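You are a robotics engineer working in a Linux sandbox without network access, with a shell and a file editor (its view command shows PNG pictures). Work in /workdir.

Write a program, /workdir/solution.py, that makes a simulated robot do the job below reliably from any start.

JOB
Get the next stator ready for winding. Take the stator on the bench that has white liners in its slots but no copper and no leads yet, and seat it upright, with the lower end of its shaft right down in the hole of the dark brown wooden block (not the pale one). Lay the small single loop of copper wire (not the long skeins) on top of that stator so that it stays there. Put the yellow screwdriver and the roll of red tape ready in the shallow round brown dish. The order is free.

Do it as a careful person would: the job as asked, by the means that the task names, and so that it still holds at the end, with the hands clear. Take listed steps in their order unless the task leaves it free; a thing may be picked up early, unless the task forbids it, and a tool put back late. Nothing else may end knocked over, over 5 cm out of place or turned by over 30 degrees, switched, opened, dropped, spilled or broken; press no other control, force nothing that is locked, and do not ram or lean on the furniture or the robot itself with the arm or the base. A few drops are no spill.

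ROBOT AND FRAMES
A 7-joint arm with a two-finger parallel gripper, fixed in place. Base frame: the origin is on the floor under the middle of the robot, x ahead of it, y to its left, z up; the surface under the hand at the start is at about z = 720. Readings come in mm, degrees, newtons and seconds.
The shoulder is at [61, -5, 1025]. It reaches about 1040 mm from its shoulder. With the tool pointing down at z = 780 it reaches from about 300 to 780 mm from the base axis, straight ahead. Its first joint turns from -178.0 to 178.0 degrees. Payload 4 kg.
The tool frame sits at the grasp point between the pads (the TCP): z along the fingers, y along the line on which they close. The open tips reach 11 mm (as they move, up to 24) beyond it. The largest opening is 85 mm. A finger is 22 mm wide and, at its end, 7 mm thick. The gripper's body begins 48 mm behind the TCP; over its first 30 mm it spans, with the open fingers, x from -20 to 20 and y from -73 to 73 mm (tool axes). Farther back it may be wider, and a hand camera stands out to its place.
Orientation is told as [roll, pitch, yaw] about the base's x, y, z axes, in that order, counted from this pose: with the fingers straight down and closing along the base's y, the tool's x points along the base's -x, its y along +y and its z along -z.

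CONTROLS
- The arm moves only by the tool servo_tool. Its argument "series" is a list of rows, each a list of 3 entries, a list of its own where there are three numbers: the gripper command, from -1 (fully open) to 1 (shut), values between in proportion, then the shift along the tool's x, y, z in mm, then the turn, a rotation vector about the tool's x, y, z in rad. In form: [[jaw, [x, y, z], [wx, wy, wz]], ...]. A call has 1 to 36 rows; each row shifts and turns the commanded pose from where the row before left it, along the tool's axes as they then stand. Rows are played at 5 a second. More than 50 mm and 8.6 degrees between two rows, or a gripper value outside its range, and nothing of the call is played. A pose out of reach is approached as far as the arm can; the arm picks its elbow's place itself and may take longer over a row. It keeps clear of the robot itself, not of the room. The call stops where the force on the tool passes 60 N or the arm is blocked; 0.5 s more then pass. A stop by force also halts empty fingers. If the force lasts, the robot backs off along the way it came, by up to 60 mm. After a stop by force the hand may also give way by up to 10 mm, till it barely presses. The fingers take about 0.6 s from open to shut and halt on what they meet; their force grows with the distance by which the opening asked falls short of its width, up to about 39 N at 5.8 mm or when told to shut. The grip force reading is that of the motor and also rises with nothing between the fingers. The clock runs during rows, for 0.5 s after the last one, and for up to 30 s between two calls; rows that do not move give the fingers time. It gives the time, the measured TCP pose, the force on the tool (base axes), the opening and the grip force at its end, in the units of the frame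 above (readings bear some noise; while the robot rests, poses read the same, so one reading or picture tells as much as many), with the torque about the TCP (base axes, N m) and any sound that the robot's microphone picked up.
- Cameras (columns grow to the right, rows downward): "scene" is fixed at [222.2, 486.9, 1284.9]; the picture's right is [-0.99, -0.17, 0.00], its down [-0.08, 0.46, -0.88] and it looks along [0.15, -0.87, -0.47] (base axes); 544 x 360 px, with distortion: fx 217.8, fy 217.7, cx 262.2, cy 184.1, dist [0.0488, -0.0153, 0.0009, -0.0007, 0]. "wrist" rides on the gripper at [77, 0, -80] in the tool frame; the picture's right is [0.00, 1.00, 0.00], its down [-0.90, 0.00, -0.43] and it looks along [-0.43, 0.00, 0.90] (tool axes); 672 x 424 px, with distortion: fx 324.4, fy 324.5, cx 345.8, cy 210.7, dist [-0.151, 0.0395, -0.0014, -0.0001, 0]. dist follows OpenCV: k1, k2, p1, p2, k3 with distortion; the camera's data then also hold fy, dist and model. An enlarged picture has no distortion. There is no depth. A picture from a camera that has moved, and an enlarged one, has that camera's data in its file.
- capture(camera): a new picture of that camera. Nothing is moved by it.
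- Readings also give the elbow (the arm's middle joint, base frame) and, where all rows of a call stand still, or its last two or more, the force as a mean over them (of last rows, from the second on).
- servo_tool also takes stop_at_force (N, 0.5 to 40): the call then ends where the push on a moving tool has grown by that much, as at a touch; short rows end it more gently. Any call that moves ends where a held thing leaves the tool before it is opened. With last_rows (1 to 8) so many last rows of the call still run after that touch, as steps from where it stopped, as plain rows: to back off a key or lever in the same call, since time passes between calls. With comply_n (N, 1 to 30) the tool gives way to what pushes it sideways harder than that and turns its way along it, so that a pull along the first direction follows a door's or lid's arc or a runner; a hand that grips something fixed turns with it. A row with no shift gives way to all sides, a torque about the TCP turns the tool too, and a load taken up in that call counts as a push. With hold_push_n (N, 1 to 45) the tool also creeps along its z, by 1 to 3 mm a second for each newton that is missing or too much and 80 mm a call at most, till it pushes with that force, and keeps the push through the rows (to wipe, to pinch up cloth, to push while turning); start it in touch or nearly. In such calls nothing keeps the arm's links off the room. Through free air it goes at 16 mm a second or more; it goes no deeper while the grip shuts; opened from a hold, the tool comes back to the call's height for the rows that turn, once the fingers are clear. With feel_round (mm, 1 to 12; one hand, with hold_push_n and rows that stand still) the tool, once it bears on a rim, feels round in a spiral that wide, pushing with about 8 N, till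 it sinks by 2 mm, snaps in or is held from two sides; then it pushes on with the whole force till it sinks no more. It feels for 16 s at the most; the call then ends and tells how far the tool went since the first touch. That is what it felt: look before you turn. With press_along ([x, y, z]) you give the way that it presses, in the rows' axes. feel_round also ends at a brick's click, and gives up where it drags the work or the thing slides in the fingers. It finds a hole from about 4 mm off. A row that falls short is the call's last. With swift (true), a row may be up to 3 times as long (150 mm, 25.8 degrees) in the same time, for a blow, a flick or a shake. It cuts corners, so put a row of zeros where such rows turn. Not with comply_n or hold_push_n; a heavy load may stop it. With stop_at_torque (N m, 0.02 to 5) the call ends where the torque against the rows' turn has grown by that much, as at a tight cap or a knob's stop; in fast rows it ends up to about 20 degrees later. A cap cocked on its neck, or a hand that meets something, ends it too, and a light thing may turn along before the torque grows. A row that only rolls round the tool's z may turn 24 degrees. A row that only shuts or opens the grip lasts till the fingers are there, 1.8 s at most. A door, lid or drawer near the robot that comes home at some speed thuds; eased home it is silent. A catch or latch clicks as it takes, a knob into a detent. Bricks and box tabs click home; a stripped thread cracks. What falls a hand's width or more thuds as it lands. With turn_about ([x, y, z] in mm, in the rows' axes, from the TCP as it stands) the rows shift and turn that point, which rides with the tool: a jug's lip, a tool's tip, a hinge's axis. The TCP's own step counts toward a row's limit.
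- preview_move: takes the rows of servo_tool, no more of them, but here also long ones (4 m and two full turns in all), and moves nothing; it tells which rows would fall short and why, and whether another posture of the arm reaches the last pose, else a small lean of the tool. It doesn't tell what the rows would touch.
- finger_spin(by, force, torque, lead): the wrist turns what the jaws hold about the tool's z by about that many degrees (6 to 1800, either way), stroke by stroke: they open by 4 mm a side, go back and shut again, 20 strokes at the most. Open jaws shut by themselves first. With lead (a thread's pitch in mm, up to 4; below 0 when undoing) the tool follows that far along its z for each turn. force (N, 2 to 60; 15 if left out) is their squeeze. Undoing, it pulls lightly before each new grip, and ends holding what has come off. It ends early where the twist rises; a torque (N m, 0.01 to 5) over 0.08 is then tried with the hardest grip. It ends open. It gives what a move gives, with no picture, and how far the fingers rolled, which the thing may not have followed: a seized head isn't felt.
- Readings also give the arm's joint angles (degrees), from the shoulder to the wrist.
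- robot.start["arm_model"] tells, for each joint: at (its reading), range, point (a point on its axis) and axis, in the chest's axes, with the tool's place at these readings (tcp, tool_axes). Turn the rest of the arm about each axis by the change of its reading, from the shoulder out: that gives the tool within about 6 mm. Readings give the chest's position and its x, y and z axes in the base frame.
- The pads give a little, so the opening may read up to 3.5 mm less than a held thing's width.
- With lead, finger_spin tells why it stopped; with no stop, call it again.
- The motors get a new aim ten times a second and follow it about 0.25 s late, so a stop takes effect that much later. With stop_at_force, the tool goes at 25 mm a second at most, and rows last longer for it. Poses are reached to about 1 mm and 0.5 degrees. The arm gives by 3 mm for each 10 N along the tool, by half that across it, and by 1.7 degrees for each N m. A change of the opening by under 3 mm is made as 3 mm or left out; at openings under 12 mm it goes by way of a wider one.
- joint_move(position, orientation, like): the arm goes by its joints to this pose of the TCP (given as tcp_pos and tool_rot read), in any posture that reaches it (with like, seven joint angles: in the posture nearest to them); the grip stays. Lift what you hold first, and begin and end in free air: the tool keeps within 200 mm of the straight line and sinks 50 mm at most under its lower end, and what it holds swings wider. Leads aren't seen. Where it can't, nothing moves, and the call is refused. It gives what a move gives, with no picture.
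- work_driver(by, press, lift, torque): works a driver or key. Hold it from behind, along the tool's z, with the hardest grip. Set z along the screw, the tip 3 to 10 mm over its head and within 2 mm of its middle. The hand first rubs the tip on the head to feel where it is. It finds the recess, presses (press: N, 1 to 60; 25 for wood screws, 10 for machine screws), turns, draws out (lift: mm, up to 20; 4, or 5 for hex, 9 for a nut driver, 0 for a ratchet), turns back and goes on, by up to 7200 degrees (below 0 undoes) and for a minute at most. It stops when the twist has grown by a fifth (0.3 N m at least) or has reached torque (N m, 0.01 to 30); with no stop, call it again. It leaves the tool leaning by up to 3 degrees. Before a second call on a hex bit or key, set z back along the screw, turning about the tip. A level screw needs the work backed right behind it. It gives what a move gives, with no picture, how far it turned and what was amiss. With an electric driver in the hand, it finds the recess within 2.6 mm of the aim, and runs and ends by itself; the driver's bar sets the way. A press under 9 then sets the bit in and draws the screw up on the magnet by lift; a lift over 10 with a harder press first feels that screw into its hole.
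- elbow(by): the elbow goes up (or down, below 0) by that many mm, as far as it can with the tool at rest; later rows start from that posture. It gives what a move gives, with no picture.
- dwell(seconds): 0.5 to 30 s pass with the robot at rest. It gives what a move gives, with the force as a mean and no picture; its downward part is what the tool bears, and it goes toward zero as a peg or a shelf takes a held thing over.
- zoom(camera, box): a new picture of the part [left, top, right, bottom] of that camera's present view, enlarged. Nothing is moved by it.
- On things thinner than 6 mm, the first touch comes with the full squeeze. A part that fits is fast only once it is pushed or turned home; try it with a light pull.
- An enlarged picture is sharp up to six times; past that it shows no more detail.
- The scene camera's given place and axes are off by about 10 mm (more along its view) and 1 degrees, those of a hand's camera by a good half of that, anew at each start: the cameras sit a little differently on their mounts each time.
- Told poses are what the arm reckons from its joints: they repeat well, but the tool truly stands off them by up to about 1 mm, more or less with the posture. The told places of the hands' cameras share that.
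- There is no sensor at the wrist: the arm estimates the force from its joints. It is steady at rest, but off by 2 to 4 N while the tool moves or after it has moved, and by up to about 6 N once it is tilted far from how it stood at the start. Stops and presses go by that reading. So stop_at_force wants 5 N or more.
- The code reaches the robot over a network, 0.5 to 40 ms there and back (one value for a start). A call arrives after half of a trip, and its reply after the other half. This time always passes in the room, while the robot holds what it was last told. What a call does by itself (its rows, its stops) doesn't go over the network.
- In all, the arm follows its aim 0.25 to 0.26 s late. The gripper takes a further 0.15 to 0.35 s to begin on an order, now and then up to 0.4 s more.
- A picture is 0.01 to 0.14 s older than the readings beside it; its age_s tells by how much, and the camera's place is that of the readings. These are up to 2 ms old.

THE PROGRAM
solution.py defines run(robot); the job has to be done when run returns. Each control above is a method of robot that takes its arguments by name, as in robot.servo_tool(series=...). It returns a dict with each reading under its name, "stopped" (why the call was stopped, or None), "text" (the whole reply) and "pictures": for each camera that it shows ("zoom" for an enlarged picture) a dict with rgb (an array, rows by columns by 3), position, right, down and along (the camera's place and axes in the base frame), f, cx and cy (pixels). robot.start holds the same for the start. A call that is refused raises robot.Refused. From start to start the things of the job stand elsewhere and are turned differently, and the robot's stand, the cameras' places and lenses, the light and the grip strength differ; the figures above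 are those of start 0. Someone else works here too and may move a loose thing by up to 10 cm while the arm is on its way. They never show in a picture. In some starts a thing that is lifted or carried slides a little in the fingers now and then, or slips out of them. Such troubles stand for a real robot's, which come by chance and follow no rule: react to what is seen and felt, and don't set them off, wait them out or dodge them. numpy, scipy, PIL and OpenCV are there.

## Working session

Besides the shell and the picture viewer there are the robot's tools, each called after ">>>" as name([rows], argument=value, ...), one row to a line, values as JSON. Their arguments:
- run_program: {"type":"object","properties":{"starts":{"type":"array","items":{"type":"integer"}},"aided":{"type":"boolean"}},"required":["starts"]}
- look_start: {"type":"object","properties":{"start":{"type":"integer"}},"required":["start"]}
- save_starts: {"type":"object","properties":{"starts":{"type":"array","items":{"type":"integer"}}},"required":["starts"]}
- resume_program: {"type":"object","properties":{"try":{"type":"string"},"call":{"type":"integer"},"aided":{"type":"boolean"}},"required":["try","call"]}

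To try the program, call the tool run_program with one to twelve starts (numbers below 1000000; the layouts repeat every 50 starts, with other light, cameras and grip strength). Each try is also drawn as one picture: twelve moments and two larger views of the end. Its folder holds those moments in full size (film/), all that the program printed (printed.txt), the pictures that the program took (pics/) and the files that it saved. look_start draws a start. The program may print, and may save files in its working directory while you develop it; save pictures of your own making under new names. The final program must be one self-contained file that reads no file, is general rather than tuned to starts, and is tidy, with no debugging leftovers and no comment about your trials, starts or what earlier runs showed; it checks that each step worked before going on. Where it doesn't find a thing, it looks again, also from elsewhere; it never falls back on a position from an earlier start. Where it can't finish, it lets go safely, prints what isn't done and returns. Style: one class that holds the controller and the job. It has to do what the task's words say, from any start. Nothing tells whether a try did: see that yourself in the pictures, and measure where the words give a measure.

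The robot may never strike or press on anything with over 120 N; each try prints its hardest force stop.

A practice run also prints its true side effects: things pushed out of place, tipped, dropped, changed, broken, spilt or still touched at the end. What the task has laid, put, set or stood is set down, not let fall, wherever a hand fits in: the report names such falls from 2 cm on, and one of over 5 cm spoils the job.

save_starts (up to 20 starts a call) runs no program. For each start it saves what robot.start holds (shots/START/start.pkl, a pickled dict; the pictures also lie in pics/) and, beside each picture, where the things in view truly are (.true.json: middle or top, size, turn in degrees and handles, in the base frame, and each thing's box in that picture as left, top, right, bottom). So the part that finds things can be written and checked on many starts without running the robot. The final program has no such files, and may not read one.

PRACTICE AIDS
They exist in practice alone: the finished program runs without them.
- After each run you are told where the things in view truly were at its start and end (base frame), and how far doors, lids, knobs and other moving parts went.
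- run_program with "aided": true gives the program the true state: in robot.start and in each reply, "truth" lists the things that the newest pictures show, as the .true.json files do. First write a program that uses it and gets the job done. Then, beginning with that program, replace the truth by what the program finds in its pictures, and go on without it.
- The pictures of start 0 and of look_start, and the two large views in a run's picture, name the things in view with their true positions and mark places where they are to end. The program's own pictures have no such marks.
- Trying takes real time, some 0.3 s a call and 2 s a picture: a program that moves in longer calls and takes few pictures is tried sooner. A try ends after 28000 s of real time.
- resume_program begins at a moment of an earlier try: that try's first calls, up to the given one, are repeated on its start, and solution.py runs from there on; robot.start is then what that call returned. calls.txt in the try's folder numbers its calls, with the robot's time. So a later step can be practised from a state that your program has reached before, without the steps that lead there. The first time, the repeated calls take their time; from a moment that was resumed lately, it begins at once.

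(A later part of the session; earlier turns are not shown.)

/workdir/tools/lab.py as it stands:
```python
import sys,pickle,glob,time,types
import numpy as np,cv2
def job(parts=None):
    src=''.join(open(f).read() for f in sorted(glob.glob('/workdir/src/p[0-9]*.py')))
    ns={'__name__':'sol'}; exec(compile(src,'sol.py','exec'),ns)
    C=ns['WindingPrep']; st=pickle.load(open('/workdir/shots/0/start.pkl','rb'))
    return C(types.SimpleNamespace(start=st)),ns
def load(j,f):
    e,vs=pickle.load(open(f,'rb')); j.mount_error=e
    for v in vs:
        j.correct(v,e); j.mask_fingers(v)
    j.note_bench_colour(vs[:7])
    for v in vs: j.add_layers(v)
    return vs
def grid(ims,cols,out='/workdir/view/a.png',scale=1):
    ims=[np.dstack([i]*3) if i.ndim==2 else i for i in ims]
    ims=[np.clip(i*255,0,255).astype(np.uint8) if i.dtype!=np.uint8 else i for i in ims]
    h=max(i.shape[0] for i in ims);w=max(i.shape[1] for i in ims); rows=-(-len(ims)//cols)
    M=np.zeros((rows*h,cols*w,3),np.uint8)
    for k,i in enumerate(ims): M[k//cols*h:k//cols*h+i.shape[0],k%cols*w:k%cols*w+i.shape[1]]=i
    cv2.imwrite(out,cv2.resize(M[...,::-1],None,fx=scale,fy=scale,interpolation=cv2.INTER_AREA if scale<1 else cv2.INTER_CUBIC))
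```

```bash
cd /workdir; sed -n '1,175p' runs/012_start1/log.txt | cut -c1-190 | sed 's/  */ /g'
```

```text
 #1 servo t=2 [ 549.6 27.1 1020.4] [ 0. 1. -60.] op 85.1 F [ 0.2 0.5 -0.8] q [ -9 28 -19 77 8 77 110] 
 truth stator lead [831.0, -36.0, 810.0] None None
 truth stator lead [837.0, -31.0, 808.0] None None
 #2 LOOK 1 survey
 #3 servo t=8 [ 443.1 -443.1 1036.5] [ 0. 16. 135.] op 85.1 F [ 0.5 0.3 -0.9] q [-37 28 22 74 -14 64 14] 
 #4 LOOK 2 look_over_bench
 #5 servo t=11 [ 440.1 -41.3 1035.6] [ 0. 16. 180.] op 85.1 F [ 0.4 0.4 -0.6] q [ -7 1 1 110 -2 54 9] 
 truth stator lead [827.0, -63.0, 825.0] None None
 #6 LOOK 3 look_over_bench
 #7 servo t=14 [ 679.4 -61.9 1010.5] [ 0. 31. 110.] op 85.1 F [-1.3 -0.5 -1.4] q [ 17 40 17 65 20 69 -80] 
 truth stator lead [831.0, -36.0, 810.0] None None
 truth stator lead [837.0, -31.0, 808.0] None None
 #8 LOOK 4 look_over_bench
 #9 servo t=17 [699. 30.3 956.1] [ 0. 41. -180.] op 85.1 F [ 0.3 0.1 -0.5] q [ 0 28 -5 102 28 10 -30] 
 truth stator lead [827.0, -63.0, 825.0] None None
 truth stator lead [831.0, -36.0, 810.0] None None
 truth stator lead [837.0, -31.0, 808.0] None None
 #10 LOOK 5 look_over_bench
 #11 servo t=20 [696.5 84.9 953.9] [ 0. 6. -110.] op 85.1 F [ 0.5 -0.5 -1.4] q [ -8 54 -39 48 26 83 50] 
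 truth stator lead [831.0, -36.0, 810.0] None None
 truth stator lead [837.0, -31.0, 808.0] None None
 truth stator lead [827.0, -63.0, 825.0] None None
 #12 LOOK 6 look_over_bench
NOTE dish (array([ 312. , -125.7, 760. ]), 'yaw 0 tilt 0.0 p0.72 e0.41')
NOTE block (array([430.5, 80.3, 765. ]), 'yaw 0 tilt 0.0 p0.86 e0.73')
NOTE tape (array([ 357. , -458.5, 739. ]), 'yaw 0 tilt 0.0 p0.95 e0.68')
NOTE screwdriver (array([ 673.3, -179.1, 732. ]), 'yaw 20 tilt 0.0 p0.87 e0.55')
NOTE stator (array([905.8, 38.5, 757.3]), 'yaw -1 tilt 18.9 p0.91 e0.44')
NOTE loop (array([714.8, -34.3, 724. ]), 'yaw 2 tilt 0.0 p0.90 e0.76')
CAL [ 3.1 -6.4 21.7 0. 0.1 0.3] [43. 2.4 1.4] [('spool', array([885. , 152.5, 812. ]), 0.84), ('wound stator', array([815. , -72.5, 765. ]), 0.64)]
 #13 servo t=44 [696.6 84.8 953.7] [ 0. 6. -110.] op 85.1 F [ 0.5 -0.7 -1.5] q [ -8 54 -39 48 26 83 50] 
 #14 servo t=48 [ 357.7 -459.1 809.6] [ 0. 0. -105.] op 85.1 F [ 0.9 -0.3 0.5] q [-78 53 -39 82 36 58 106] 
 #15 LOOK 7 hover
NOTE tape (array([ 357.2, -458.8, 739. ]), 'yaw 0 tilt 0.0 p0.91 e0.76')
 #16 servo t=49 [ 357.7 -458.6 809.7] [ -0. 0. -105.] op 85.1 F [ 0.5 -0.5 -0.4] q [-78 53 -39 82 36 58 106] 
 #17 servo t=50 [ 357.3 -459. 785.2] [ -0. 0. -105.] op 85.1 F [ 0.3 0.8 -0.2] q [-78 55 -39 83 39 56 104] 
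 #18 servo t=52 [ 357.3 -458.7 744.2] [ -0. 0. -105.] op 85.1 F [ 0.2 -0.2 -0.5] q [-77 59 -37 84 41 52 102] 
 #19 servo t=54 [ 357.1 -458.5 745.3] [ -0. 0. -105.] op 61.3 F [0.8 0.3 2.1] q [-77 59 -37 84 41 52 102] 
 #20 servo t=55 [ 356.8 -459. 774.3] [ -0. 0. -105.] op 61.3 F [ 2.7 0.1 -1.8] q [-78 56 -38 83 39 55 103] 
 #21 servo t=57 [ 355.9 -458.5 809.6] [ -0. 0. -105.] op 61.3 F [ 0.7 -0.5 -1.2] q [-78 53 -40 82 37 58 105] 
 #22 servo t=59 [ 298.2 -173.7 821. ] [ -0. 0. -105.] op 61.3 F [ 0.5 0.9 -1.3] q [-67 29 -41 131 36 32 73] 
 truth insulating tape [298.0, -175.0, 805.0] 96.0 0
 #23 LOOK 8 hover
HOLD tape [ 0.7 -0.3 6.2] moved [ 0.9 -0.4 -0.1] turned [-0.9 -2.4 0. ] e0.73 p0.87
NOTE dish (array([ 307.5, -125.2, 760. ]), 'yaw 0 tilt 0.0 p0.70 e0.62')
 #24 servo t=62 [ 295.4 -175.6 777.5] [ -1. 2. -105.] op 61.3 F [-0.4 0.9 -0.7] q [-64 36 -34 132 43 26 69] 
 #25 servo t=64 [ 295.2 -173.2 752.9] [ -1. 2. -105.] op 61.3 F [-0.5 0.3 0.4] q [-58 39 -27 133 48 20 65] stopped in row 10: the force on the tool changed by as much as was aske
LOWER 1.8
 #26 servo t=66 [ 295. -174.6 752.8] [ -1. 2. -105.] op 71.1 F [ 0. -0.1 0. ] q [-59 39 -27 133 48 20 65] 
 #27 servo t=67 [ 295.5 -174.5 813.4] [ -1. 2. -105.] op 71.1 F [ 0.9 -0.1 -1. ] q [-70 31 -42 130 36 32 75] 
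 #28 servo t=68 [ 295.5 -174.5 813.3] [ -1. 2. -105.] op 85.1 F [ 0.8 -0.1 -0.9] q [-70 31 -42 130 36 32 75] 
 #29 servo t=70 [ 305.3 -131.6 927.4] [ 0. 16. -100.] op 85.1 F [ 1.6 0.2 -0.8] q [-94 26 -68 120 11 56 101] 
 #30 servo t=70 [ 306.6 -131.8 929. ] [ -0. 16. -100.] op 85.1 F [ 1.8 0.8 -0.3] q [-94 26 -68 119 11 56 101] 
 truth insulating tape [295.0, -167.0, 733.0] 99.0 0
 #31 LOOK 9 overlook
NOTE dish (array([ 306.9, -127.4, 760. ]), 'yaw 0 tilt 0.0 p0.70 e0.75')
NOTE tape (array([ 296.4, -163.5, 749.5]), 'yaw -1 tilt 11.9 p0.91 e0.81')
CONFIRM tape True 
 #32 servo t=72 [ 306.5 -131.7 929. ] [ -0. 16. -100.] op 85.1 F [ 1.7 0.8 -0.3] q [-94 26 -68 119 11 56 101] 
 #33 servo t=74 [ 673.9 -178. 814.3] [ -0. -0. -160.] op 85.1 F [ 0.1 -0.2 -1.4] q [-25 59 -22 56 20 68 25] 
 #34 servo t=75 [ 673.7 -179.5 813.2] [ -0. 0. -160.] op 85.1 F [ 0.3 -0.4 0.2] q [-25 59 -22 57 20 67 25] 
 truth thick copper skein [852.0, -331.0, 725.0] None None
 #35 LOOK 10 hover
NOTE screwdriver (array([ 674.3, -182. , 732. ]), 'yaw 22 tilt 0.0 p0.79 e0.69')
 #36 servo t=78 [ 673.7 -179.3 813.2] [ -0. 0. -160.] op 44.5 F [ 0.3 -0.4 0.2] q [-25 59 -22 57 20 67 25] 
 #37 servo t=78 [ 674.3 -182.2 787.8] [ 0. 0. -158.] op 44.5 F [ 0.3 0.5 -0.1] q [-26 61 -24 58 23 65 26] 
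 #38 servo t=80 [ 673.9 -182.2 747.8] [ 0. 0. -158.] op 44.5 F [-0.1 0.5 -0.5] q [-26 64 -22 59 23 61 26] 
 #39 servo t=82 [ 674. -182.2 747.8] [ 0. 0. -158.] op 18.5 F [-0.2 0.4 -0.5] q [-26 64 -22 59 23 61 26] 
 #40 servo t=84 [ 673.9 -181.8 778.5] [ 0. 0. -158.] op 18.5 F [-0.2 -0.3 -1.3] q [-26 62 -23 58 23 64 26] 
 #41 servo t=84 [ 674. -181.9 801.4] [ 0. 0. -158.] op 18.5 F [-0.2 0.5 -1.2] q [-26 60 -23 57 22 66 26] 
 #42 servo t=90 [ 310.5 -104.6 835.2] [ 0. 8. 30.] op 18.5 F [ 0.5 0.4 -1.2] q [ 5 22 28 131 -7 34 -123] 
 truth taped screwdriver [279.0, -123.0, 821.0] -150.0 31
 #43 LOOK 11 hover
HOLD screwdriver [ 0.1 -2.9 18.5] moved [-0.2 -2.8 2.7] turned [ 0. -0.1 1.1] e0.63 p0.00
NOTE dish (array([ 306.9, -126.3, 760. ]), 'yaw 0 tilt 0.0 p0.64 e0.76')
 #44 servo t=92 [ 315.7 -102.4 793.6] [ 0. 8. 16.] op 18.5 F [ 0.2 -1.3 -0.4] q [ 2 30 26 132 -17 28 -127] 
 #45 servo t=94 [ 315.5 -102.9 767.2] [ 0. 8. 16.] op 18.5 F [ 1.1 -0.6 3.6] q [ 0 34 23 132 -20 24 -124] 
LOWER -1.1
 #46 servo t=96 [ 316.2 -102.4 766.2] [ 1. 8. 16.] op 32.8 F [ 0.1 -0.2 1.1] q [ -1 34 22 132 -21 24 -124] 
 #47 servo t=97 [ 316.2 -102.3 826.8] [ 0. 8. 16.] op 32.8 F [ 0.8 0.2 -1.2] q [ 5 25 29 130 -12 36 -131] 
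 #48 servo t=99 [ 316.1 -102.2 826.5] [ 0. 8. 16.] op 85.1 F [ 0.8 0.3 -1.1] q [ 5 25 29 130 -12 36 -131] 
 #49 servo t=100 [ 312.9 -124.1 928.7] [-0. 15. 20.] op 85.1 F [ 0.7 -0.3 -1.4] q [ 13 16 36 117 1 61 -137] 
 truth taped screwdriver [280.0, -117.0, 751.0] -167.0 32
 #50 LOOK 12 overlook
NOTE dish (array([ 307.1, -126.5, 760. ]), 'yaw 0 tilt 0.0 p0.68 e0.82')
NOTE screwdriver (array([ 311.7, -109.8, 744.8]), 'yaw -167 tilt 3.1 p0.86 e0.63')
CONFIRM screwdriver True 
 #51 servo t=103 [ 312.9 -124.1 928.7] [ 0. 16. 20.] op 85.1 F [ 0.8 -0.3 -1.5] q [ 13 16 36 117 1 61 -137] 
 #52 servo t=108 [856.2 36.7 916.5] [ -0. 30. 180.] op 85.1 F [ 0.7 0.3 -0.4] q [ 0 54 -7 52 11 44 -9] 
 #53 servo t=109 [855.9 38.7 919.1] [ 0. 31. 180.] op 85.1 F [ 0.3 -0.2 -0.1] q [ 0 54 -9 53 13 43 -11] 
 truth stator lead [837.0, -31.0, 808.0] None None
 truth stator lead [831.0, -36.0, 810.0] None None
 truth stator lead [827.0, -63.0, 825.0] None None
 #54 LOOK 13 overlook
NOTE stator (array([905.7, 38.7, 759.3]), 'yaw -1 tilt 18.7 p0.82 e0.62')
 #55 servo t=112 [856.2 38.9 918.8] [ 0. 31. 180.] op 50.1 F [0.8 0.1 0.2] q [ 0 54 -9 53 13 43 -11] 
 #56 servo t=113 [870.8 21.5 884. ] [-20. 42. 155.] op 50.1 F [ 0.6 0.1 -0.4] q [ -2 53 -5 73 8 9 -24] 
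 truth stator lead [837.0, -31.0, 808.0] None None
 truth stator lead [831.0, -36.0, 810.0] None None
 truth stator lead [827.0, -63.0, 825.0] None None
 #57 LOOK 14 hover
NOTE stator (array([905.7, 38.8, 758.2]), 'yaw -1 tilt 18.8 p0.78 e0.64')
 #58 servo t=115 [870.9 21.6 883.8] [-20. 42. 155.] op 50.1 F [ 0.7 -0.1 -0.4] q [ -2 53 -5 73 8 10 -24] 
 #59 servo t=116 [883.9 22.5 833.9] [-21. 42. 155.] op 50.1 F [ 1. -0.1 1.6] q [ -2 58 -5 70 8 6 -24] 
 #60 servo t=118 [912.6 24.5 804.7] [-21. 42. 154.] op 50.1 F [ 2.1 -1.5 0.1] q [ -1 64 -5 62 7 8 -24] 
 #61 servo t=120 [912.3 24.7 804.7] [-20. 42. 154.] op 14.3 F [ 1.7 -1.2 0.1] q [ -1 64 -5 62 7 8 -24] 
 #62 servo t=121 [892. 19.1 806.7] [-20. 41. 154.] op 14.3 F [ 0.4 -0.2 -6.9] q [ -2 62 -5 68 7 5 -24] 
 #63 servo t=122 [870. 21.2 807. ] [-20. 41. 155.] op 14.3 F [ 2.6 -0.1 -11.6] q [ -1 59 -4 74 7 2 -24] 
 #64 servo t=124 [848.3 25.2 807.4] [-19. 41. 155.] op 14.3 F [ 1.3 -0.9 -12.6] q [ 0 57 -3 79 6 0 -24] 
 #65 servo t=125 [829.8 31.2 815.4] [-19. 40. 155.] op 14.3 F [ 0.6 0.9 -13.2] q [ 1 54 -2 83 6 -2 -25] 
 #66 servo t=127 [814.6 34.7 836.6] [-20. 42. 155.] op 14.3 F [ 0.7 0.6 -13.3] q [ 2 51 -1 88 5 -4 -25] 
 #67 servo t=128 [795.7 41.2 820.9] [-20. 42. 155.] op 14.3 F [ 2.2 0.9 -11.8] q [ 3 51 1 92 4 -8 -25] 
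 #68 servo t=129 [774.9 39.6 822.1] [-20. 42. 155.] op 14.3 F [ 2.3 0. -12.4] q [ 4 49 1 96 4 -11 -25] 
 #69 servo t=130 [755.8 38.1 824.2] [-20. 42. 155.] op 14.0 F [ 1.5 1.3 -12.5] q [ 4 48 1 100 4 -13 -25] 
 #70 servo t=132 [755.3 37.9 840. ] [-20. 42. 155.] op 14.0 F [ 1.3 0.6 -12.2] q [ 3 46 1 101 4 -12 -25] 
 #71 servo t=133 [754.8 38.4 862.6] [-20. 41. 155.] op 14.0 F [ 1.1 -0.4 -11.7] q [ 3 43 1 100 4 -8 -25] 
 #72 servo t=137 [540.3 -22.5 874.1] [ 0. 56. -100.] op 14.0 F [ 0.3 -0.4 -12.6] q [-68 86 -88 91 35 62 73] 
 #73 servo t=138 [538.7 -20.7 873. ] [ -0. 55. -100.] op 14.0 F [ 0.9 0.5 -11.2] q [-68 86 -87 92 35 61 72] 
 truth lined stator [540.0, -16.0, 843.0] 6.0 11
 truth stator bearing [540.0, -15.0, 839.0] None None
 #74 LOOK 15 hover
HOLD stator [-34.5 0.1 35.6] moved [ 5.4 -0. 7.1] turned [-3.8 11.4 1.8] e0.53 p0.00
NOTE block (array([430.7, 79.8, 765. ]), 'yaw 0 tilt 0.0 p0.74 e0.62')
 #75 servo t=141 [431.4 80.1 868.2] [ -2. 44. -102.] op 14.0 F [ 2.7 -0.7 -10.9] q [-67 70 -82 120 41 39 50] 
 truth lined stator [431.0, 79.0, 838.0] 6.0 1
 truth stator bearing [431.0, 79.0, 834.0] None None
 #76 LOOK 16 seat_stator
HOLD stator [-34.6 0.1 35.5] moved [-0.1 -0. -0.1] turned [0.6 1. 0.5] e0.50 p0.00
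 #77 servo t=142 [431.5 81.7 859. ] [ -1. 43. -101.] op 14.0 F [ 2.3 0.7 -11.3] q [-66 69 -80 121 43 37 49] 
 #78 servo t=145 [431.9 80.6 832.9] [ -0. 42. -101.] op 14.0 F [ 0.5 0.3 -10.7] q [-65 70 -76 122 46 34 49] stopped in row 11: the force on the tool changed by as much as was ask
LOWER 0.1
 #79 servo t=146 [431.3 81.4 832.7] [ -0. 42. -101.] op 44.8 F [1. 0.3 0.7] q [-65 70 -76 122 46 33 49] 
 #80 servo t=148 [425.7 47.9 909.6] [ -0. 42. -101.] op 44.8 F [ 1.2 -1. -0.5] q [-72 66 -88 118 36 47 53] 
 #81 servo t=149 [425.7 47.7 909.5] [ -0. 42. -101.] op 84.8 F [ 1.2 -0.9 -0.2] q [-72 66 -88 118 36 47 53] 
 #82 servo t=151 [430.7 74.3 951.4] [ -0. 16. -100.] op 84.8 F [ 0.4 0.6 -0.1] q [-54 42 -85 110 34 59 37] 
 truth lined stator [432.0, 80.0, 802.0] 5.0 0
 truth stator bearing [432.0, 80.0, 799.0] None None
 #83 LOOK 17 overlook
NOTE stator (array([432.1, 81. , 784.3]), 'yaw 6 tilt 0.1 p0.75 e0.55')
CONFIRM stator True 
 #84 servo t=153 [430.5 74.4 951.1] [ -0. 16. -100.] op 84.8 F [0.1 0.2 0.1] q [-54 42 -85 110 34 59 38] 
 #85 servo t=157 [703.4 -34.4 802.5] [-0. -4. 2.] op 84.8 F [0.3 1.4 0.7] q [-28 75 -75 61 72 81 151] 
 #86 LOOK 18 hover
NOTE loop (array([715.5, -33. , 724. ]), 'yaw 4 tilt 0.0 p0.86 e0.76')
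 #87 servo t=159 [703.3 -35.3 802.8] [-0. -4. 2.] op 64.7 F [0.1 1. 0.4] q [-28 75 -75 61 72 81 151] 
 #88 servo t=160 [709. -33.2 749.5] [ 0. -4. 4.] op 64.7 F [ 0.8 0.5 -0.7] q [-27 80 -73 62 75 77 153] 
 #89 servo t=162 [708.7 -33. 739.8] [ 0. -4. 4.] op 64.7 F [ 0. -0.3 -0.5] q [-27 81 -73 62 76 76 152] stopped in row 8: the force on the tool changed by as much as was asked; the co
 #90 servo t=163 [708.7 -33.1 745.4] [ 0. -4. 4.] op 64.7 F [ 0.6 -0.7 -1.3] q [-28 80 -74 62 75 77 152] 
 #91 servo t=164 [708.6 -33.1 745.4] [ 0. -4. 4.] op 47.6 F [ 0.7 -0.7 -1.2] q [-28 80 -74 62 75 77 152] 
 #92 servo t=166 [708.6 -32.8 744.8] [ 0. -4. 4.] op 47.9 F [ 0.4 -0.6 -0.1] q [-27 80 -73 62 75 76 152] stopped in row 4: the force on the tool changed by as much as was asked; the co
 #93 servo t=167 [709.3 -33.1 745.7] [ 0. -4. 4.] op 38.9 F [ 1.7 -0.3 1.5] q [-27 80 -73 62 75 76 152] 
 #94 servo t=168 [708.5 -33.4 774.7] [ 0. -4. 4.] op 38.1 F [-0.2 -1.3 -0.6] q [-27 78 -74 61 73 78 153] 
 #95 LOOK 19 lay_loop
HOLD loop [ 9. 0.2 27.4] moved [13.6 0.6 5.3] turned [-1.1 14.9 2.2] e0.61 p0.79
 #96 servo t=170 [708.6 -33.7 834.4] [ 0. -4. 4.] op 38.1 F [ 0.5 0.2 -1.5] q [-27 74 -77 58 71 84 155] 
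 #97 servo t=172 [437.5 75.8 916.6] [ 0. -4. -40.] op 38.1 F [ 0.4 -0.5 -0.9] q [-31 33 -66 110 40 60 86] 
 #98 LOOK 20 hover
HOLD loop [ 9. 0.2 27.4] moved [0. 0. 0.] turned [0. 0. 0.] e0.01 p0.00
With the loop: the loop is not seen where it was held.
 #99 dwell t=174 [437.6 75.8 916.6] [ 0. -4. -40.] op 38.1 F [ 0.4 -0.4 -0.9] q [-31 34 -66 110 40 60 87] 
 #100 servo t=177 [709.1 -33.8 820.3] [ 0. -4. 4.] op 38.1 F [ 2.1 0.2 -0.8] q [-25 69 -62 58 57 76 159] 
 #101 servo t=178 [709.3 -34. 786.5] [ 0. -4. 4.] op 38.1 F [ 0.7 0.5 -1.4] q [-25 71 -61 61 60 72 157] 
 #102 servo t=181 [709.5 -32.2 747.2] [ 0. -4. 4.] op 38.1 F [-0.2 0. 1.7] q [-25 74 -59 62 62 68 156] stopped in row 11: the force on the tool changed by as much as was asked; the 
 #103 servo t=183 [709.4 -32.2 747.1] [ 0. -4. 4.] op 58.8 F [0. 0.2 0.6] q [-25 74 -59 62 62 68 156] 
 #104 servo t=184 [705.7 -32.2 816.8] [ 0. -4. 4.] op 58.8 F [ 1.1 -1.3 0. ] q [-25 68 -61 61 58 74 158] 
 #105 servo t=186 [705. -32.5 816.4] [ 0. -4. 4.] op 84.8 F [ 0.5 -1.2 0.1] q [-25 68 -61 61 58 74 158] 
 #106 servo t=188 [437. 78.1 954.1] [ -0. 15. -40.] op 84.8 F [0.2 0.3 1.2] q [-37 42 -69 95 25 76 103] 
 #107 servo t=188 [438.5 77.2 952.4] [ -0. 16. -40.] op 84.8 F [1.3 0.9 0.4] q [-37 42 -69 94 25 76 104] 
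 #108 LOOK 21 overlook
NOTE stator (array([432.3, 80.6, 784.5]), 'yaw -20 tilt 0.2 p0.86 e0.59')
NOTE loop False
 #109 servo t=191 [438.5 77.3 952.4] [ -0. 16. -40.] op 84.8 F [1.3 0.8 0.5] q [-37 42 -69 94 25 76 104] 
 #110 servo t=194 [701.5 -36.8 891.5] [ 0. 16. -100.] op 84.8 F [ 0.6 -0.6 -1.1] q [-27 60 -47 52 25 76 75] 
 #111 servo t=194 [701.3 -39.4 892.9] [ 0. 16. -100.] op 84.8 F [ 0.4 -0.5 -0.7] q [-27 60 -47 52 25 76 75] 
 truth stator lead [825.0, -37.0, 811.0] None None
```

View /workdir/runs/012_start1/film.png

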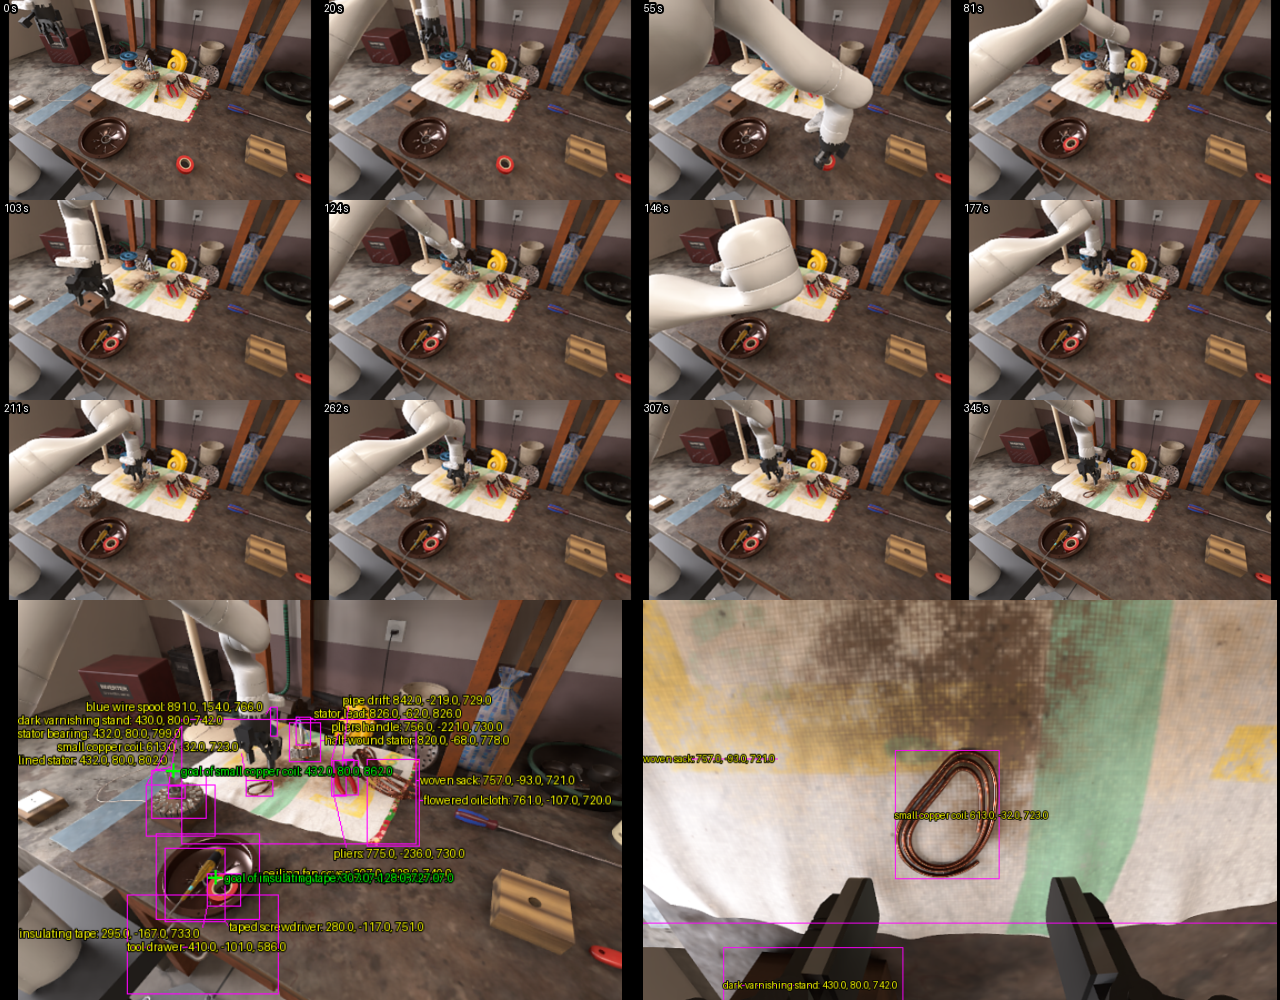

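```bash
cd /workdir; cat > tools/show.py <<'E'
import sys; sys.path.insert(0,'/workdir/tools')
from lab import *
run=glob.glob('/workdir/runs/%s*'%sys.argv[1])[0]
e,vs=pickle.load(open(run+'/views.pkl','rb'))
ids=[int(a) for a in sys.argv[4:]]
ims=[]
for k in ids:
    im=vs[k].rgb.copy(); cv2.putText(im,'%d %s'%(k,vs[k].label),(5,20),0,0.7,(255,255,0),2); ims.append(im)
grid(ims,int(sys.argv[2]),scale=float(sys.argv[3]))
E
grep -E "LOOK|HOLD|NOTE loop" runs/012_start1/log.txt | tail -32 | cut -c1-150| sed 's/  */ /g'; python3 tools/show.py 012 3 0.9 8 10 11 12 15 16 18 19 24
```

```text
 #124 LOOK 24 lay_loop
HOLD loop [11.6 -1.4 26.1] moved [15.7 -1.9 4. ] turned [ 5.7 16.4 -7.8] e0.54 p0.85
 #127 LOOK 25 hover
HOLD loop [11.6 -1.4 26.1] moved [0. 0. 0.] turned [0. 0. 0.] e0.16 p0.00
 #136 LOOK 26 overlook
NOTE loop False
 #139 LOOK 27 overlook
NOTE loop (array([711.4, -44.2, 724. ]), 'yaw 1 tilt 0.0 p0.69 e0.60')
 #142 LOOK 28 hover
NOTE loop (array([709.5, -43.7, 724. ]), 'yaw 1 tilt 0.0 p0.81 e0.52')
 #151 LOOK 29 lay_loop
HOLD loop [-4.4 -1.4 21.6] moved [0. 0. 0.] turned [0. 0. 0.] e0.20 p0.33
 #162 LOOK 30 overlook
NOTE loop False
 #165 LOOK 31 overlook
NOTE loop (array([666.8, -46.6, 724. ]), 'yaw -2 tilt 0.0 p0.74 e0.60')
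 #168 LOOK 32 hover
NOTE loop (array([665.7, -46.9, 724. ]), 'yaw -2 tilt 0.0 p0.66 e0.55')
 #177 LOOK 33 lay_loop
HOLD loop [-2.9 5.1 23.4] moved [-7.1 5.2 -0.4] turned [-6.8 11.7 8.2] e0.50 p0.59
 #180 LOOK 34 hover
HOLD loop [-2.9 5.1 23.4] moved [0. 0. 0.] turned [0. 0. 0.] e0.04 p0.00
 #189 LOOK 35 overlook
NOTE loop False
 #192 LOOK 36 overlook
NOTE loop (array([630.2, -44.5, 724. ]), 'yaw -2 tilt 0.0 p0.63 e0.56')
 #195 LOOK 37 hover
NOTE loop (array([628.8, -44.4, 724. ]), 'yaw -1 tilt 0.0 p0.62 e0.50')
 #204 LOOK 38 lay_loop
HOLD loop [ 6.9 1.6 12.5] moved [ 2.7 0.2 -8.9] turned [5.4 1.3 4.2] e0.56 p0.72
 #207 LOOK 39 hover
HOLD loop [ 6.9 1.6 12.5] moved [0. 0. 0.] turned [0. 0. 0.] e0.03 p0.07
```

View /workdir/view/a.png

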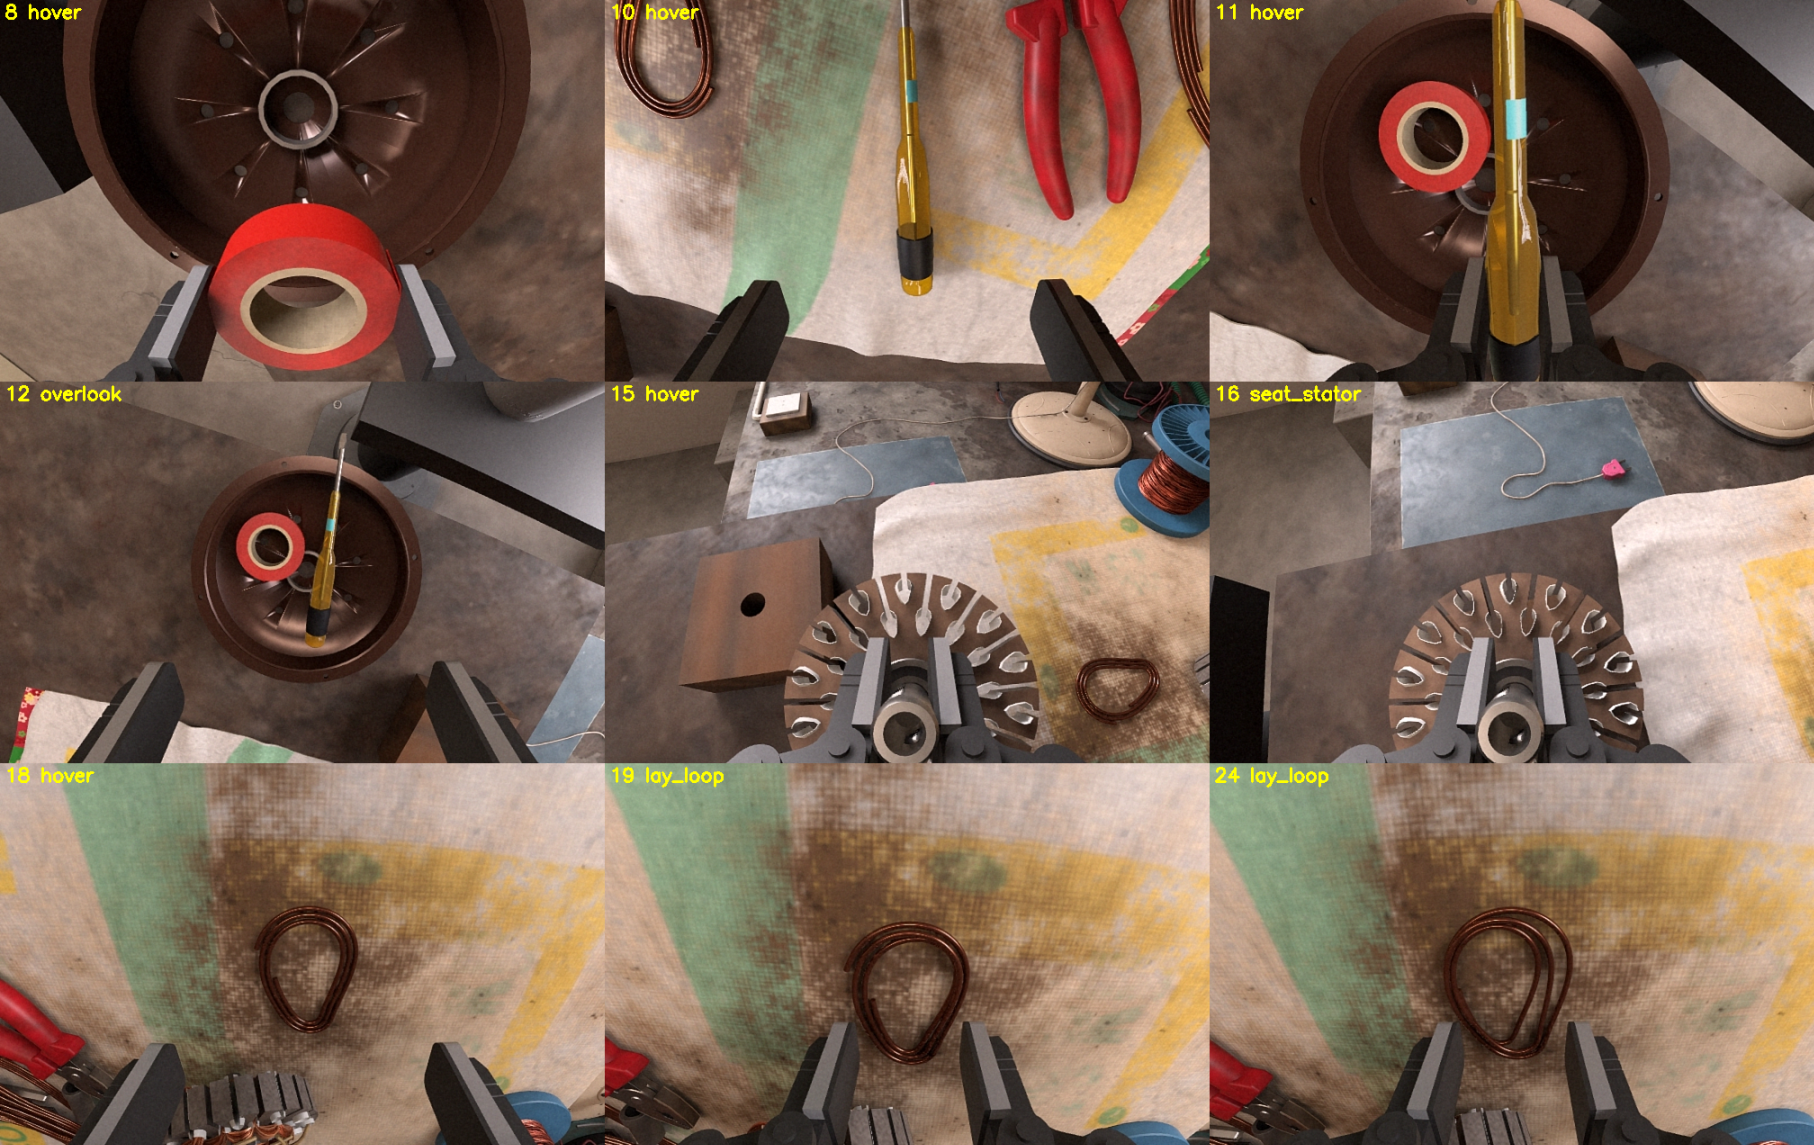

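```bash
cd /workdir; sed -n '/^def run/,$p' runs/009_start0/solution.py; grep -v "name" runs/009_start0/printed.txt | cut -c1-200 | head -30; grep -E "^ +#(11[5-9]|12[0-3]|14[3-9]|150|169|17[0-6]) " runs/012_start1/log.txt | cut -c1-150 | sed 's/  */ /g'
```

```text
def run(robot):
    b=Base(robot); b.jaw=0; b.watch=['small copper coil']
    R=rpy(0,0,0)
    b.grip(64)
    b.move([709,-34,756],R,step=15)
    r=b.move([709,-34,732],R,step=2,stop_at_force=6); b.shot('b')
    b.move(b.p+[0,0,4],R)
    b.grip(48)
    r=b.move(b.p-[0,0,8],R,step=2,stop_at_force=6); b.shot('b2')
    b.grip(34); b.shot('c')
    b.move(b.p+[0,0,25],R,step=5); b.shot('d'); b.shot('ds',[125,215,185,265],'scene')
    b.move(b.p+[-60,0,70],R,step=15); b.shot('e');
    b.move([431,75,900],R,step=25); b.shot('f'); b.shot('fs',[170,230,260,320],'scene')
    b.move([431,75,830],R,step=8,stop_at_force=6); b.shot('g'); b.shot('gs',[170,230,260,320],'scene')
    b.grip(65,2); b.move([431,75,920],R,step=20); b.shot('h'); b.shot('hs',[170,230,260,320],'scene')
grip 64 64.0 0.2 [-0.9, 0.6, 0.3]
move [709 -34 756] -> [708.8 -33.9 756.3] [-0.1, -0.1, 0.0] F [0.0, -0.1, 0.8] T [-0.01, 0.0, -0.22] op 64.0 q [-22.0, 74.2, -57.4, 54.8, 57.4, 74.5, 156.4]
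stopped stopped in row 13: the force on the tool changed by as much as was asked; the commanded pose now lies on the row's line, as far along as the tool got
move [709 -34 732] -> [709.1 -34.8 739.3] [-0.1, -0.1, -0.1] F [-1.2, -0.9, 1.3] T [-0.01, -0.09, -0.15] op 64.0 q [-21.9, 75.4, -56.5, 54.9, 57.6, 73.0, 156.2]
    ['small copper coil', [714.0, -33.0, 723.0], [[754.0, -38.0, 723.0], [751.0, -21.0, 723.0], [678.0, -20.0, 723.0], [686.0, -55.0, 723.0]], 723.0]
move [709.1 -34.8 743.3] -> [709.2 -34.4 743.2] [-0.1, -0.1, -0.1] F [-0.7, -1.4, -0.4] T [0.1, -0.17, -0.18] op 64.0 q [-21.9, 75.1, -56.5, 55.0, 57.5, 73.1, 156.2]
grip 48 48.0 0.9 [-0.6, -0.7, 0.7]
stopped stopped in row 4: the force on the tool changed by as much as was asked; the commanded pose now lies on the row's line, as far along as the tool got
move [709.3 -34.6 735.5] -> [709.7 -34.3 743.3] [-0.2, 0.4, -0.1] F [-0.4, -0.9, 1.6] T [0.06, -0.04, -0.13] op 48.0 q [-21.4, 75.3, -56.4, 53.8, 57.1, 74.0, 156.9]
    ['small copper coil', [714.0, -34.0, 723.0], [[755.0, -26.0, 723.0], [682.0, -16.0, 723.0], [677.0, -45.0, 724.0], [745.0, -47.0, 723.0]], 724.0]
grip 34 31.6 2.9 [0.5, 0.0, 3.2]
    ['small copper coil', [714.0, -33.0, 723.0], [[753.0, -42.0, 723.0], [758.0, -24.0, 723.0], [676.0, -23.0, 724.0], [674.0, -46.0, 724.0]], 725.0]
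move [710.1 -34.3 770.1] -> [709.2 -34.2 767.6] [-0.4, 0.1, 0.1] F [0.3, -1.8, -0.9] T [0.2, 0.13, -0.27] op 31.2 q [-21.5, 73.1, -56.7, 54.0, 56.1, 75.5, 157.1]
    ['small copper coil', [713.0, -33.0, 744.0], [[752.0, -41.0, 742.0], [756.0, -24.0, 740.0], [675.0, -23.0, 746.0], [673.0, -46.0, 746.0]], 748.0]
    ['small copper coil', [713.0, -33.0, 744.0], [[752.0, -41.0, 742.0], [756.0, -24.0, 740.0], [675.0, -23.0, 746.0], [673.0, -46.0, 746.0]], 748.0]
move [649.2 -34.2 837.6] -> [649.4 -34.2 838. ] [0.0, 0.0, 0.1] F [1.0, -0.5, 0.2] T [-0.01, 0.15, -0.15] op 31.2 q [-28.2, 62.5, -59.5, 69.3, 52.3, 75.0, 151.7]
    ['small copper coil', [653.0, -33.0, 815.0], [[692.0, -41.0, 812.0], [697.0, -23.0, 811.0], [616.0, -23.0, 817.0], [614.0, -46.0, 817.0]], 818.0]
move [431  75 900] -> [431.1  73.9 900.1] [0.0, -0.1, 0.1] F [0.1, -0.8, -0.2] T [0.09, -0.04, -0.18] op 31.2 q [-34.7, 40.3, -71.6, 110.5, 43.8, 62.7, 124.7]
    ['small copper coil', [434.0, 75.0, 877.0], [[474.0, 67.0, 874.0], [478.0, 85.0, 873.0], [397.0, 85.0, 879.0], [395.0, 62.0, 879.0]], 880.0]
    ['small copper coil', [435.0, 75.0, 877.0], [[474.0, 67.0, 874.0], [478.0, 85.0, 873.0], [397.0, 85.0, 879.0], [395.0, 62.0, 879.0]], 880.0]
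move [431  75 830] -> [431.2  76.4 829.5] [0.1, 0.1, 0.1] F [0.0, -0.5, 1.2] T [0.0, 0.13, -0.18] op 31.2 q [-29.1, 46.0, -63.0, 115.3, 52.6, 53.7, 117.7]
    ['small copper coil', [434.0, 77.0, 807.0], [[474.0, 70.0, 804.0], [478.0, 87.0, 803.0], [397.0, 87.0, 808.0], [395.0, 65.0, 808.0]], 809.0]
    ['small copper coil', [434.0, 77.0, 807.0], [[474.0, 70.0, 804.0], [478.0, 87.0, 803.0], [397.0, 87.0, 808.0], [395.0, 65.0, 808.0]], 809.0]
grip 65 65.2 0.2 [-0.3, -0.5, 1.4]
move [431  75 920] -> [430.4  75.2 920.5] [0.1, 0.0, 0.1] F [-0.8, 0.1, -0.3] T [-0.08, -0.11, -0.22] op 65.2 q [-35.8, 38.5, -73.3, 108.6, 40.9, 65.1, 126.9]
    ['small copper coil', [434.0, 80.0, 792.0], [[476.0, 91.0, 786.0], [398.0, 106.0, 786.0], [402.0, 64.0, 800.0], [464.0, 62.0, 800.0]], 806.0]
    ['small copper coil', [434.0, 80.0, 792.0], [[476.0, 91.0, 786.0], [398.0, 106.0, 786.0], [402.0, 64.0, 800.0], [464.0, 62.0, 800.0]], 806.0]
 #115 LOOK 23 hover
 #116 servo t=202 [706.6 -34.9 802.8] [-0. -4. 2.] op 64.1 F [ 0. 0. -0.5] q [-24 67 -54 61 53 70 158] 
 #117 servo t=203 [707.7 -32.3 749.3] [ 0. -4. -1.] op 64.1 F [-0.1 0.8 -0.7] q [-23 71 -53 62 56 66 152] 
 #118 servo t=205 [708.1 -32.5 740. ] [ 0. -4. -1.] op 64.1 F [ 0.6 -0.4 0.7] q [-23 72 -53 62 56 65 152] stopped in row 8: the force on the too
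 #119 servo t=206 [707.9 -32.2 745.2] [-0. -4. -1.] op 64.1 F [0.9 0.2 0.3] q [-23 72 -53 62 56 65 152] 
 #120 servo t=207 [707.8 -32.2 745.3] [-0. -4. -1.] op 47.9 F [0.9 0.2 0.6] q [-23 72 -53 62 56 65 152] 
 #121 servo t=208 [708.8 -32.7 744.7] [-0. -4. -1.] op 47.9 F [ 0.5 -1. 2.7] q [-23 72 -53 62 56 65 153] stopped in row 5: the force on the too
 #122 servo t=210 [709.2 -33.1 745.8] [-0. -4. -1.] op 39.2 F [ 0.5 -1.2 3.2] q [-23 72 -52 62 56 66 153] 
 #123 servo t=211 [708.4 -32.6 774.6] [-0. -4. -1.] op 38.1 F [ 0.9 0.2 -1. ] q [-23 69 -53 61 54 68 154] 
 #143 servo t=243 [706. -43.8 801.7] [-0. 0. 1.] op 64.4 F [ 1. -1.6 -1.3] q [-21 68 -50 54 47 75 162] 
 #144 servo t=244 [704.8 -44.5 749.1] [-0. 0. 1.] op 64.4 F [ 0.2 0.1 -0.1] q [-21 72 -48 56 49 70 161] 
 #145 servo t=246 [704.4 -44.4 739.7] [-0. 0. 1.] op 64.4 F [ 0.4 -0.8 0.6] q [-21 72 -48 56 49 69 161] stopped in row 9: the force on the too
 #146 servo t=247 [704.2 -44. 745.4] [-0. 0. 1.] op 64.4 F [ 1.1 0.4 -1.1] q [-21 72 -48 56 49 69 161] 
 #147 servo t=248 [704.2 -44.1 745.4] [-0. 0. 1.] op 48.4 F [ 1.1 0.4 -1. ] q [-21 72 -48 56 49 69 161] 
 #148 servo t=250 [704.3 -44.1 744.4] [0. 0. 1.] op 48.4 F [1.3 0.1 0.1] q [-21 72 -48 56 49 69 161] stopped in row 4: the force on the tool chan
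 #149 servo t=251 [705. -42.4 745.6] [-0. 0. 1.] op 37.2 F [1. 1.8 1.7] q [-21 72 -48 56 49 69 161] 
 #150 servo t=253 [704.5 -43.9 773.8] [-0. 0. 1.] op 36.4 F [-0.3 0.9 -1.8] q [-21 69 -48 56 48 72 162] 
 #169 servo t=281 [649.7 -46.3 802.7] [ -0. 8. 178.] op 64.4 F [ 1.5 0.4 -0.4] q [-8 47 -6 83 6 42 -2] 
 #170 servo t=282 [656.8 -46.2 750.1] [ -0. 8. 178.] op 64.4 F [ 1.3 -0.8 0.1] q [-8 53 -5 82 6 37 -2] 
 #171 servo t=284 [658.2 -46.4 740.5] [ -0. 8. 178.] op 64.4 F [-0.1 -0.3 1.5] q [-8 54 -5 82 6 36 -2] stopped in row 8: the force on the tool ch
 #172 servo t=285 [658.2 -47.1 746.4] [ -0. 8. 178.] op 64.4 F [ 1.5 -0.4 -0.1] q [-8 53 -5 82 6 37 -2] 
 #173 servo t=286 [658.3 -47. 746.5] [ -0. 8. 178.] op 48.4 F [ 1.1 -0.4 -0.2] q [-8 53 -5 82 6 37 -2] 
 #174 servo t=288 [658.3 -46.8 745.6] [ -0. 8. 178.] op 48.4 F [1. 0. 1.8] q [-8 54 -5 82 6 37 -2] stopped in row 4: the force on the tool chang
 #175 servo t=289 [658.2 -46.9 747. ] [ -0. 8. 178.] op 36.7 F [1.2 0.7 3. ] q [-8 53 -5 82 6 37 -2] 
 #176 servo t=291 [657.4 -47.1 774.9] [ -0. 8. 178.] op 36.1 F [ 0.6 0.4 -0.5] q [-8 51 -6 82 6 40 -1] 
```

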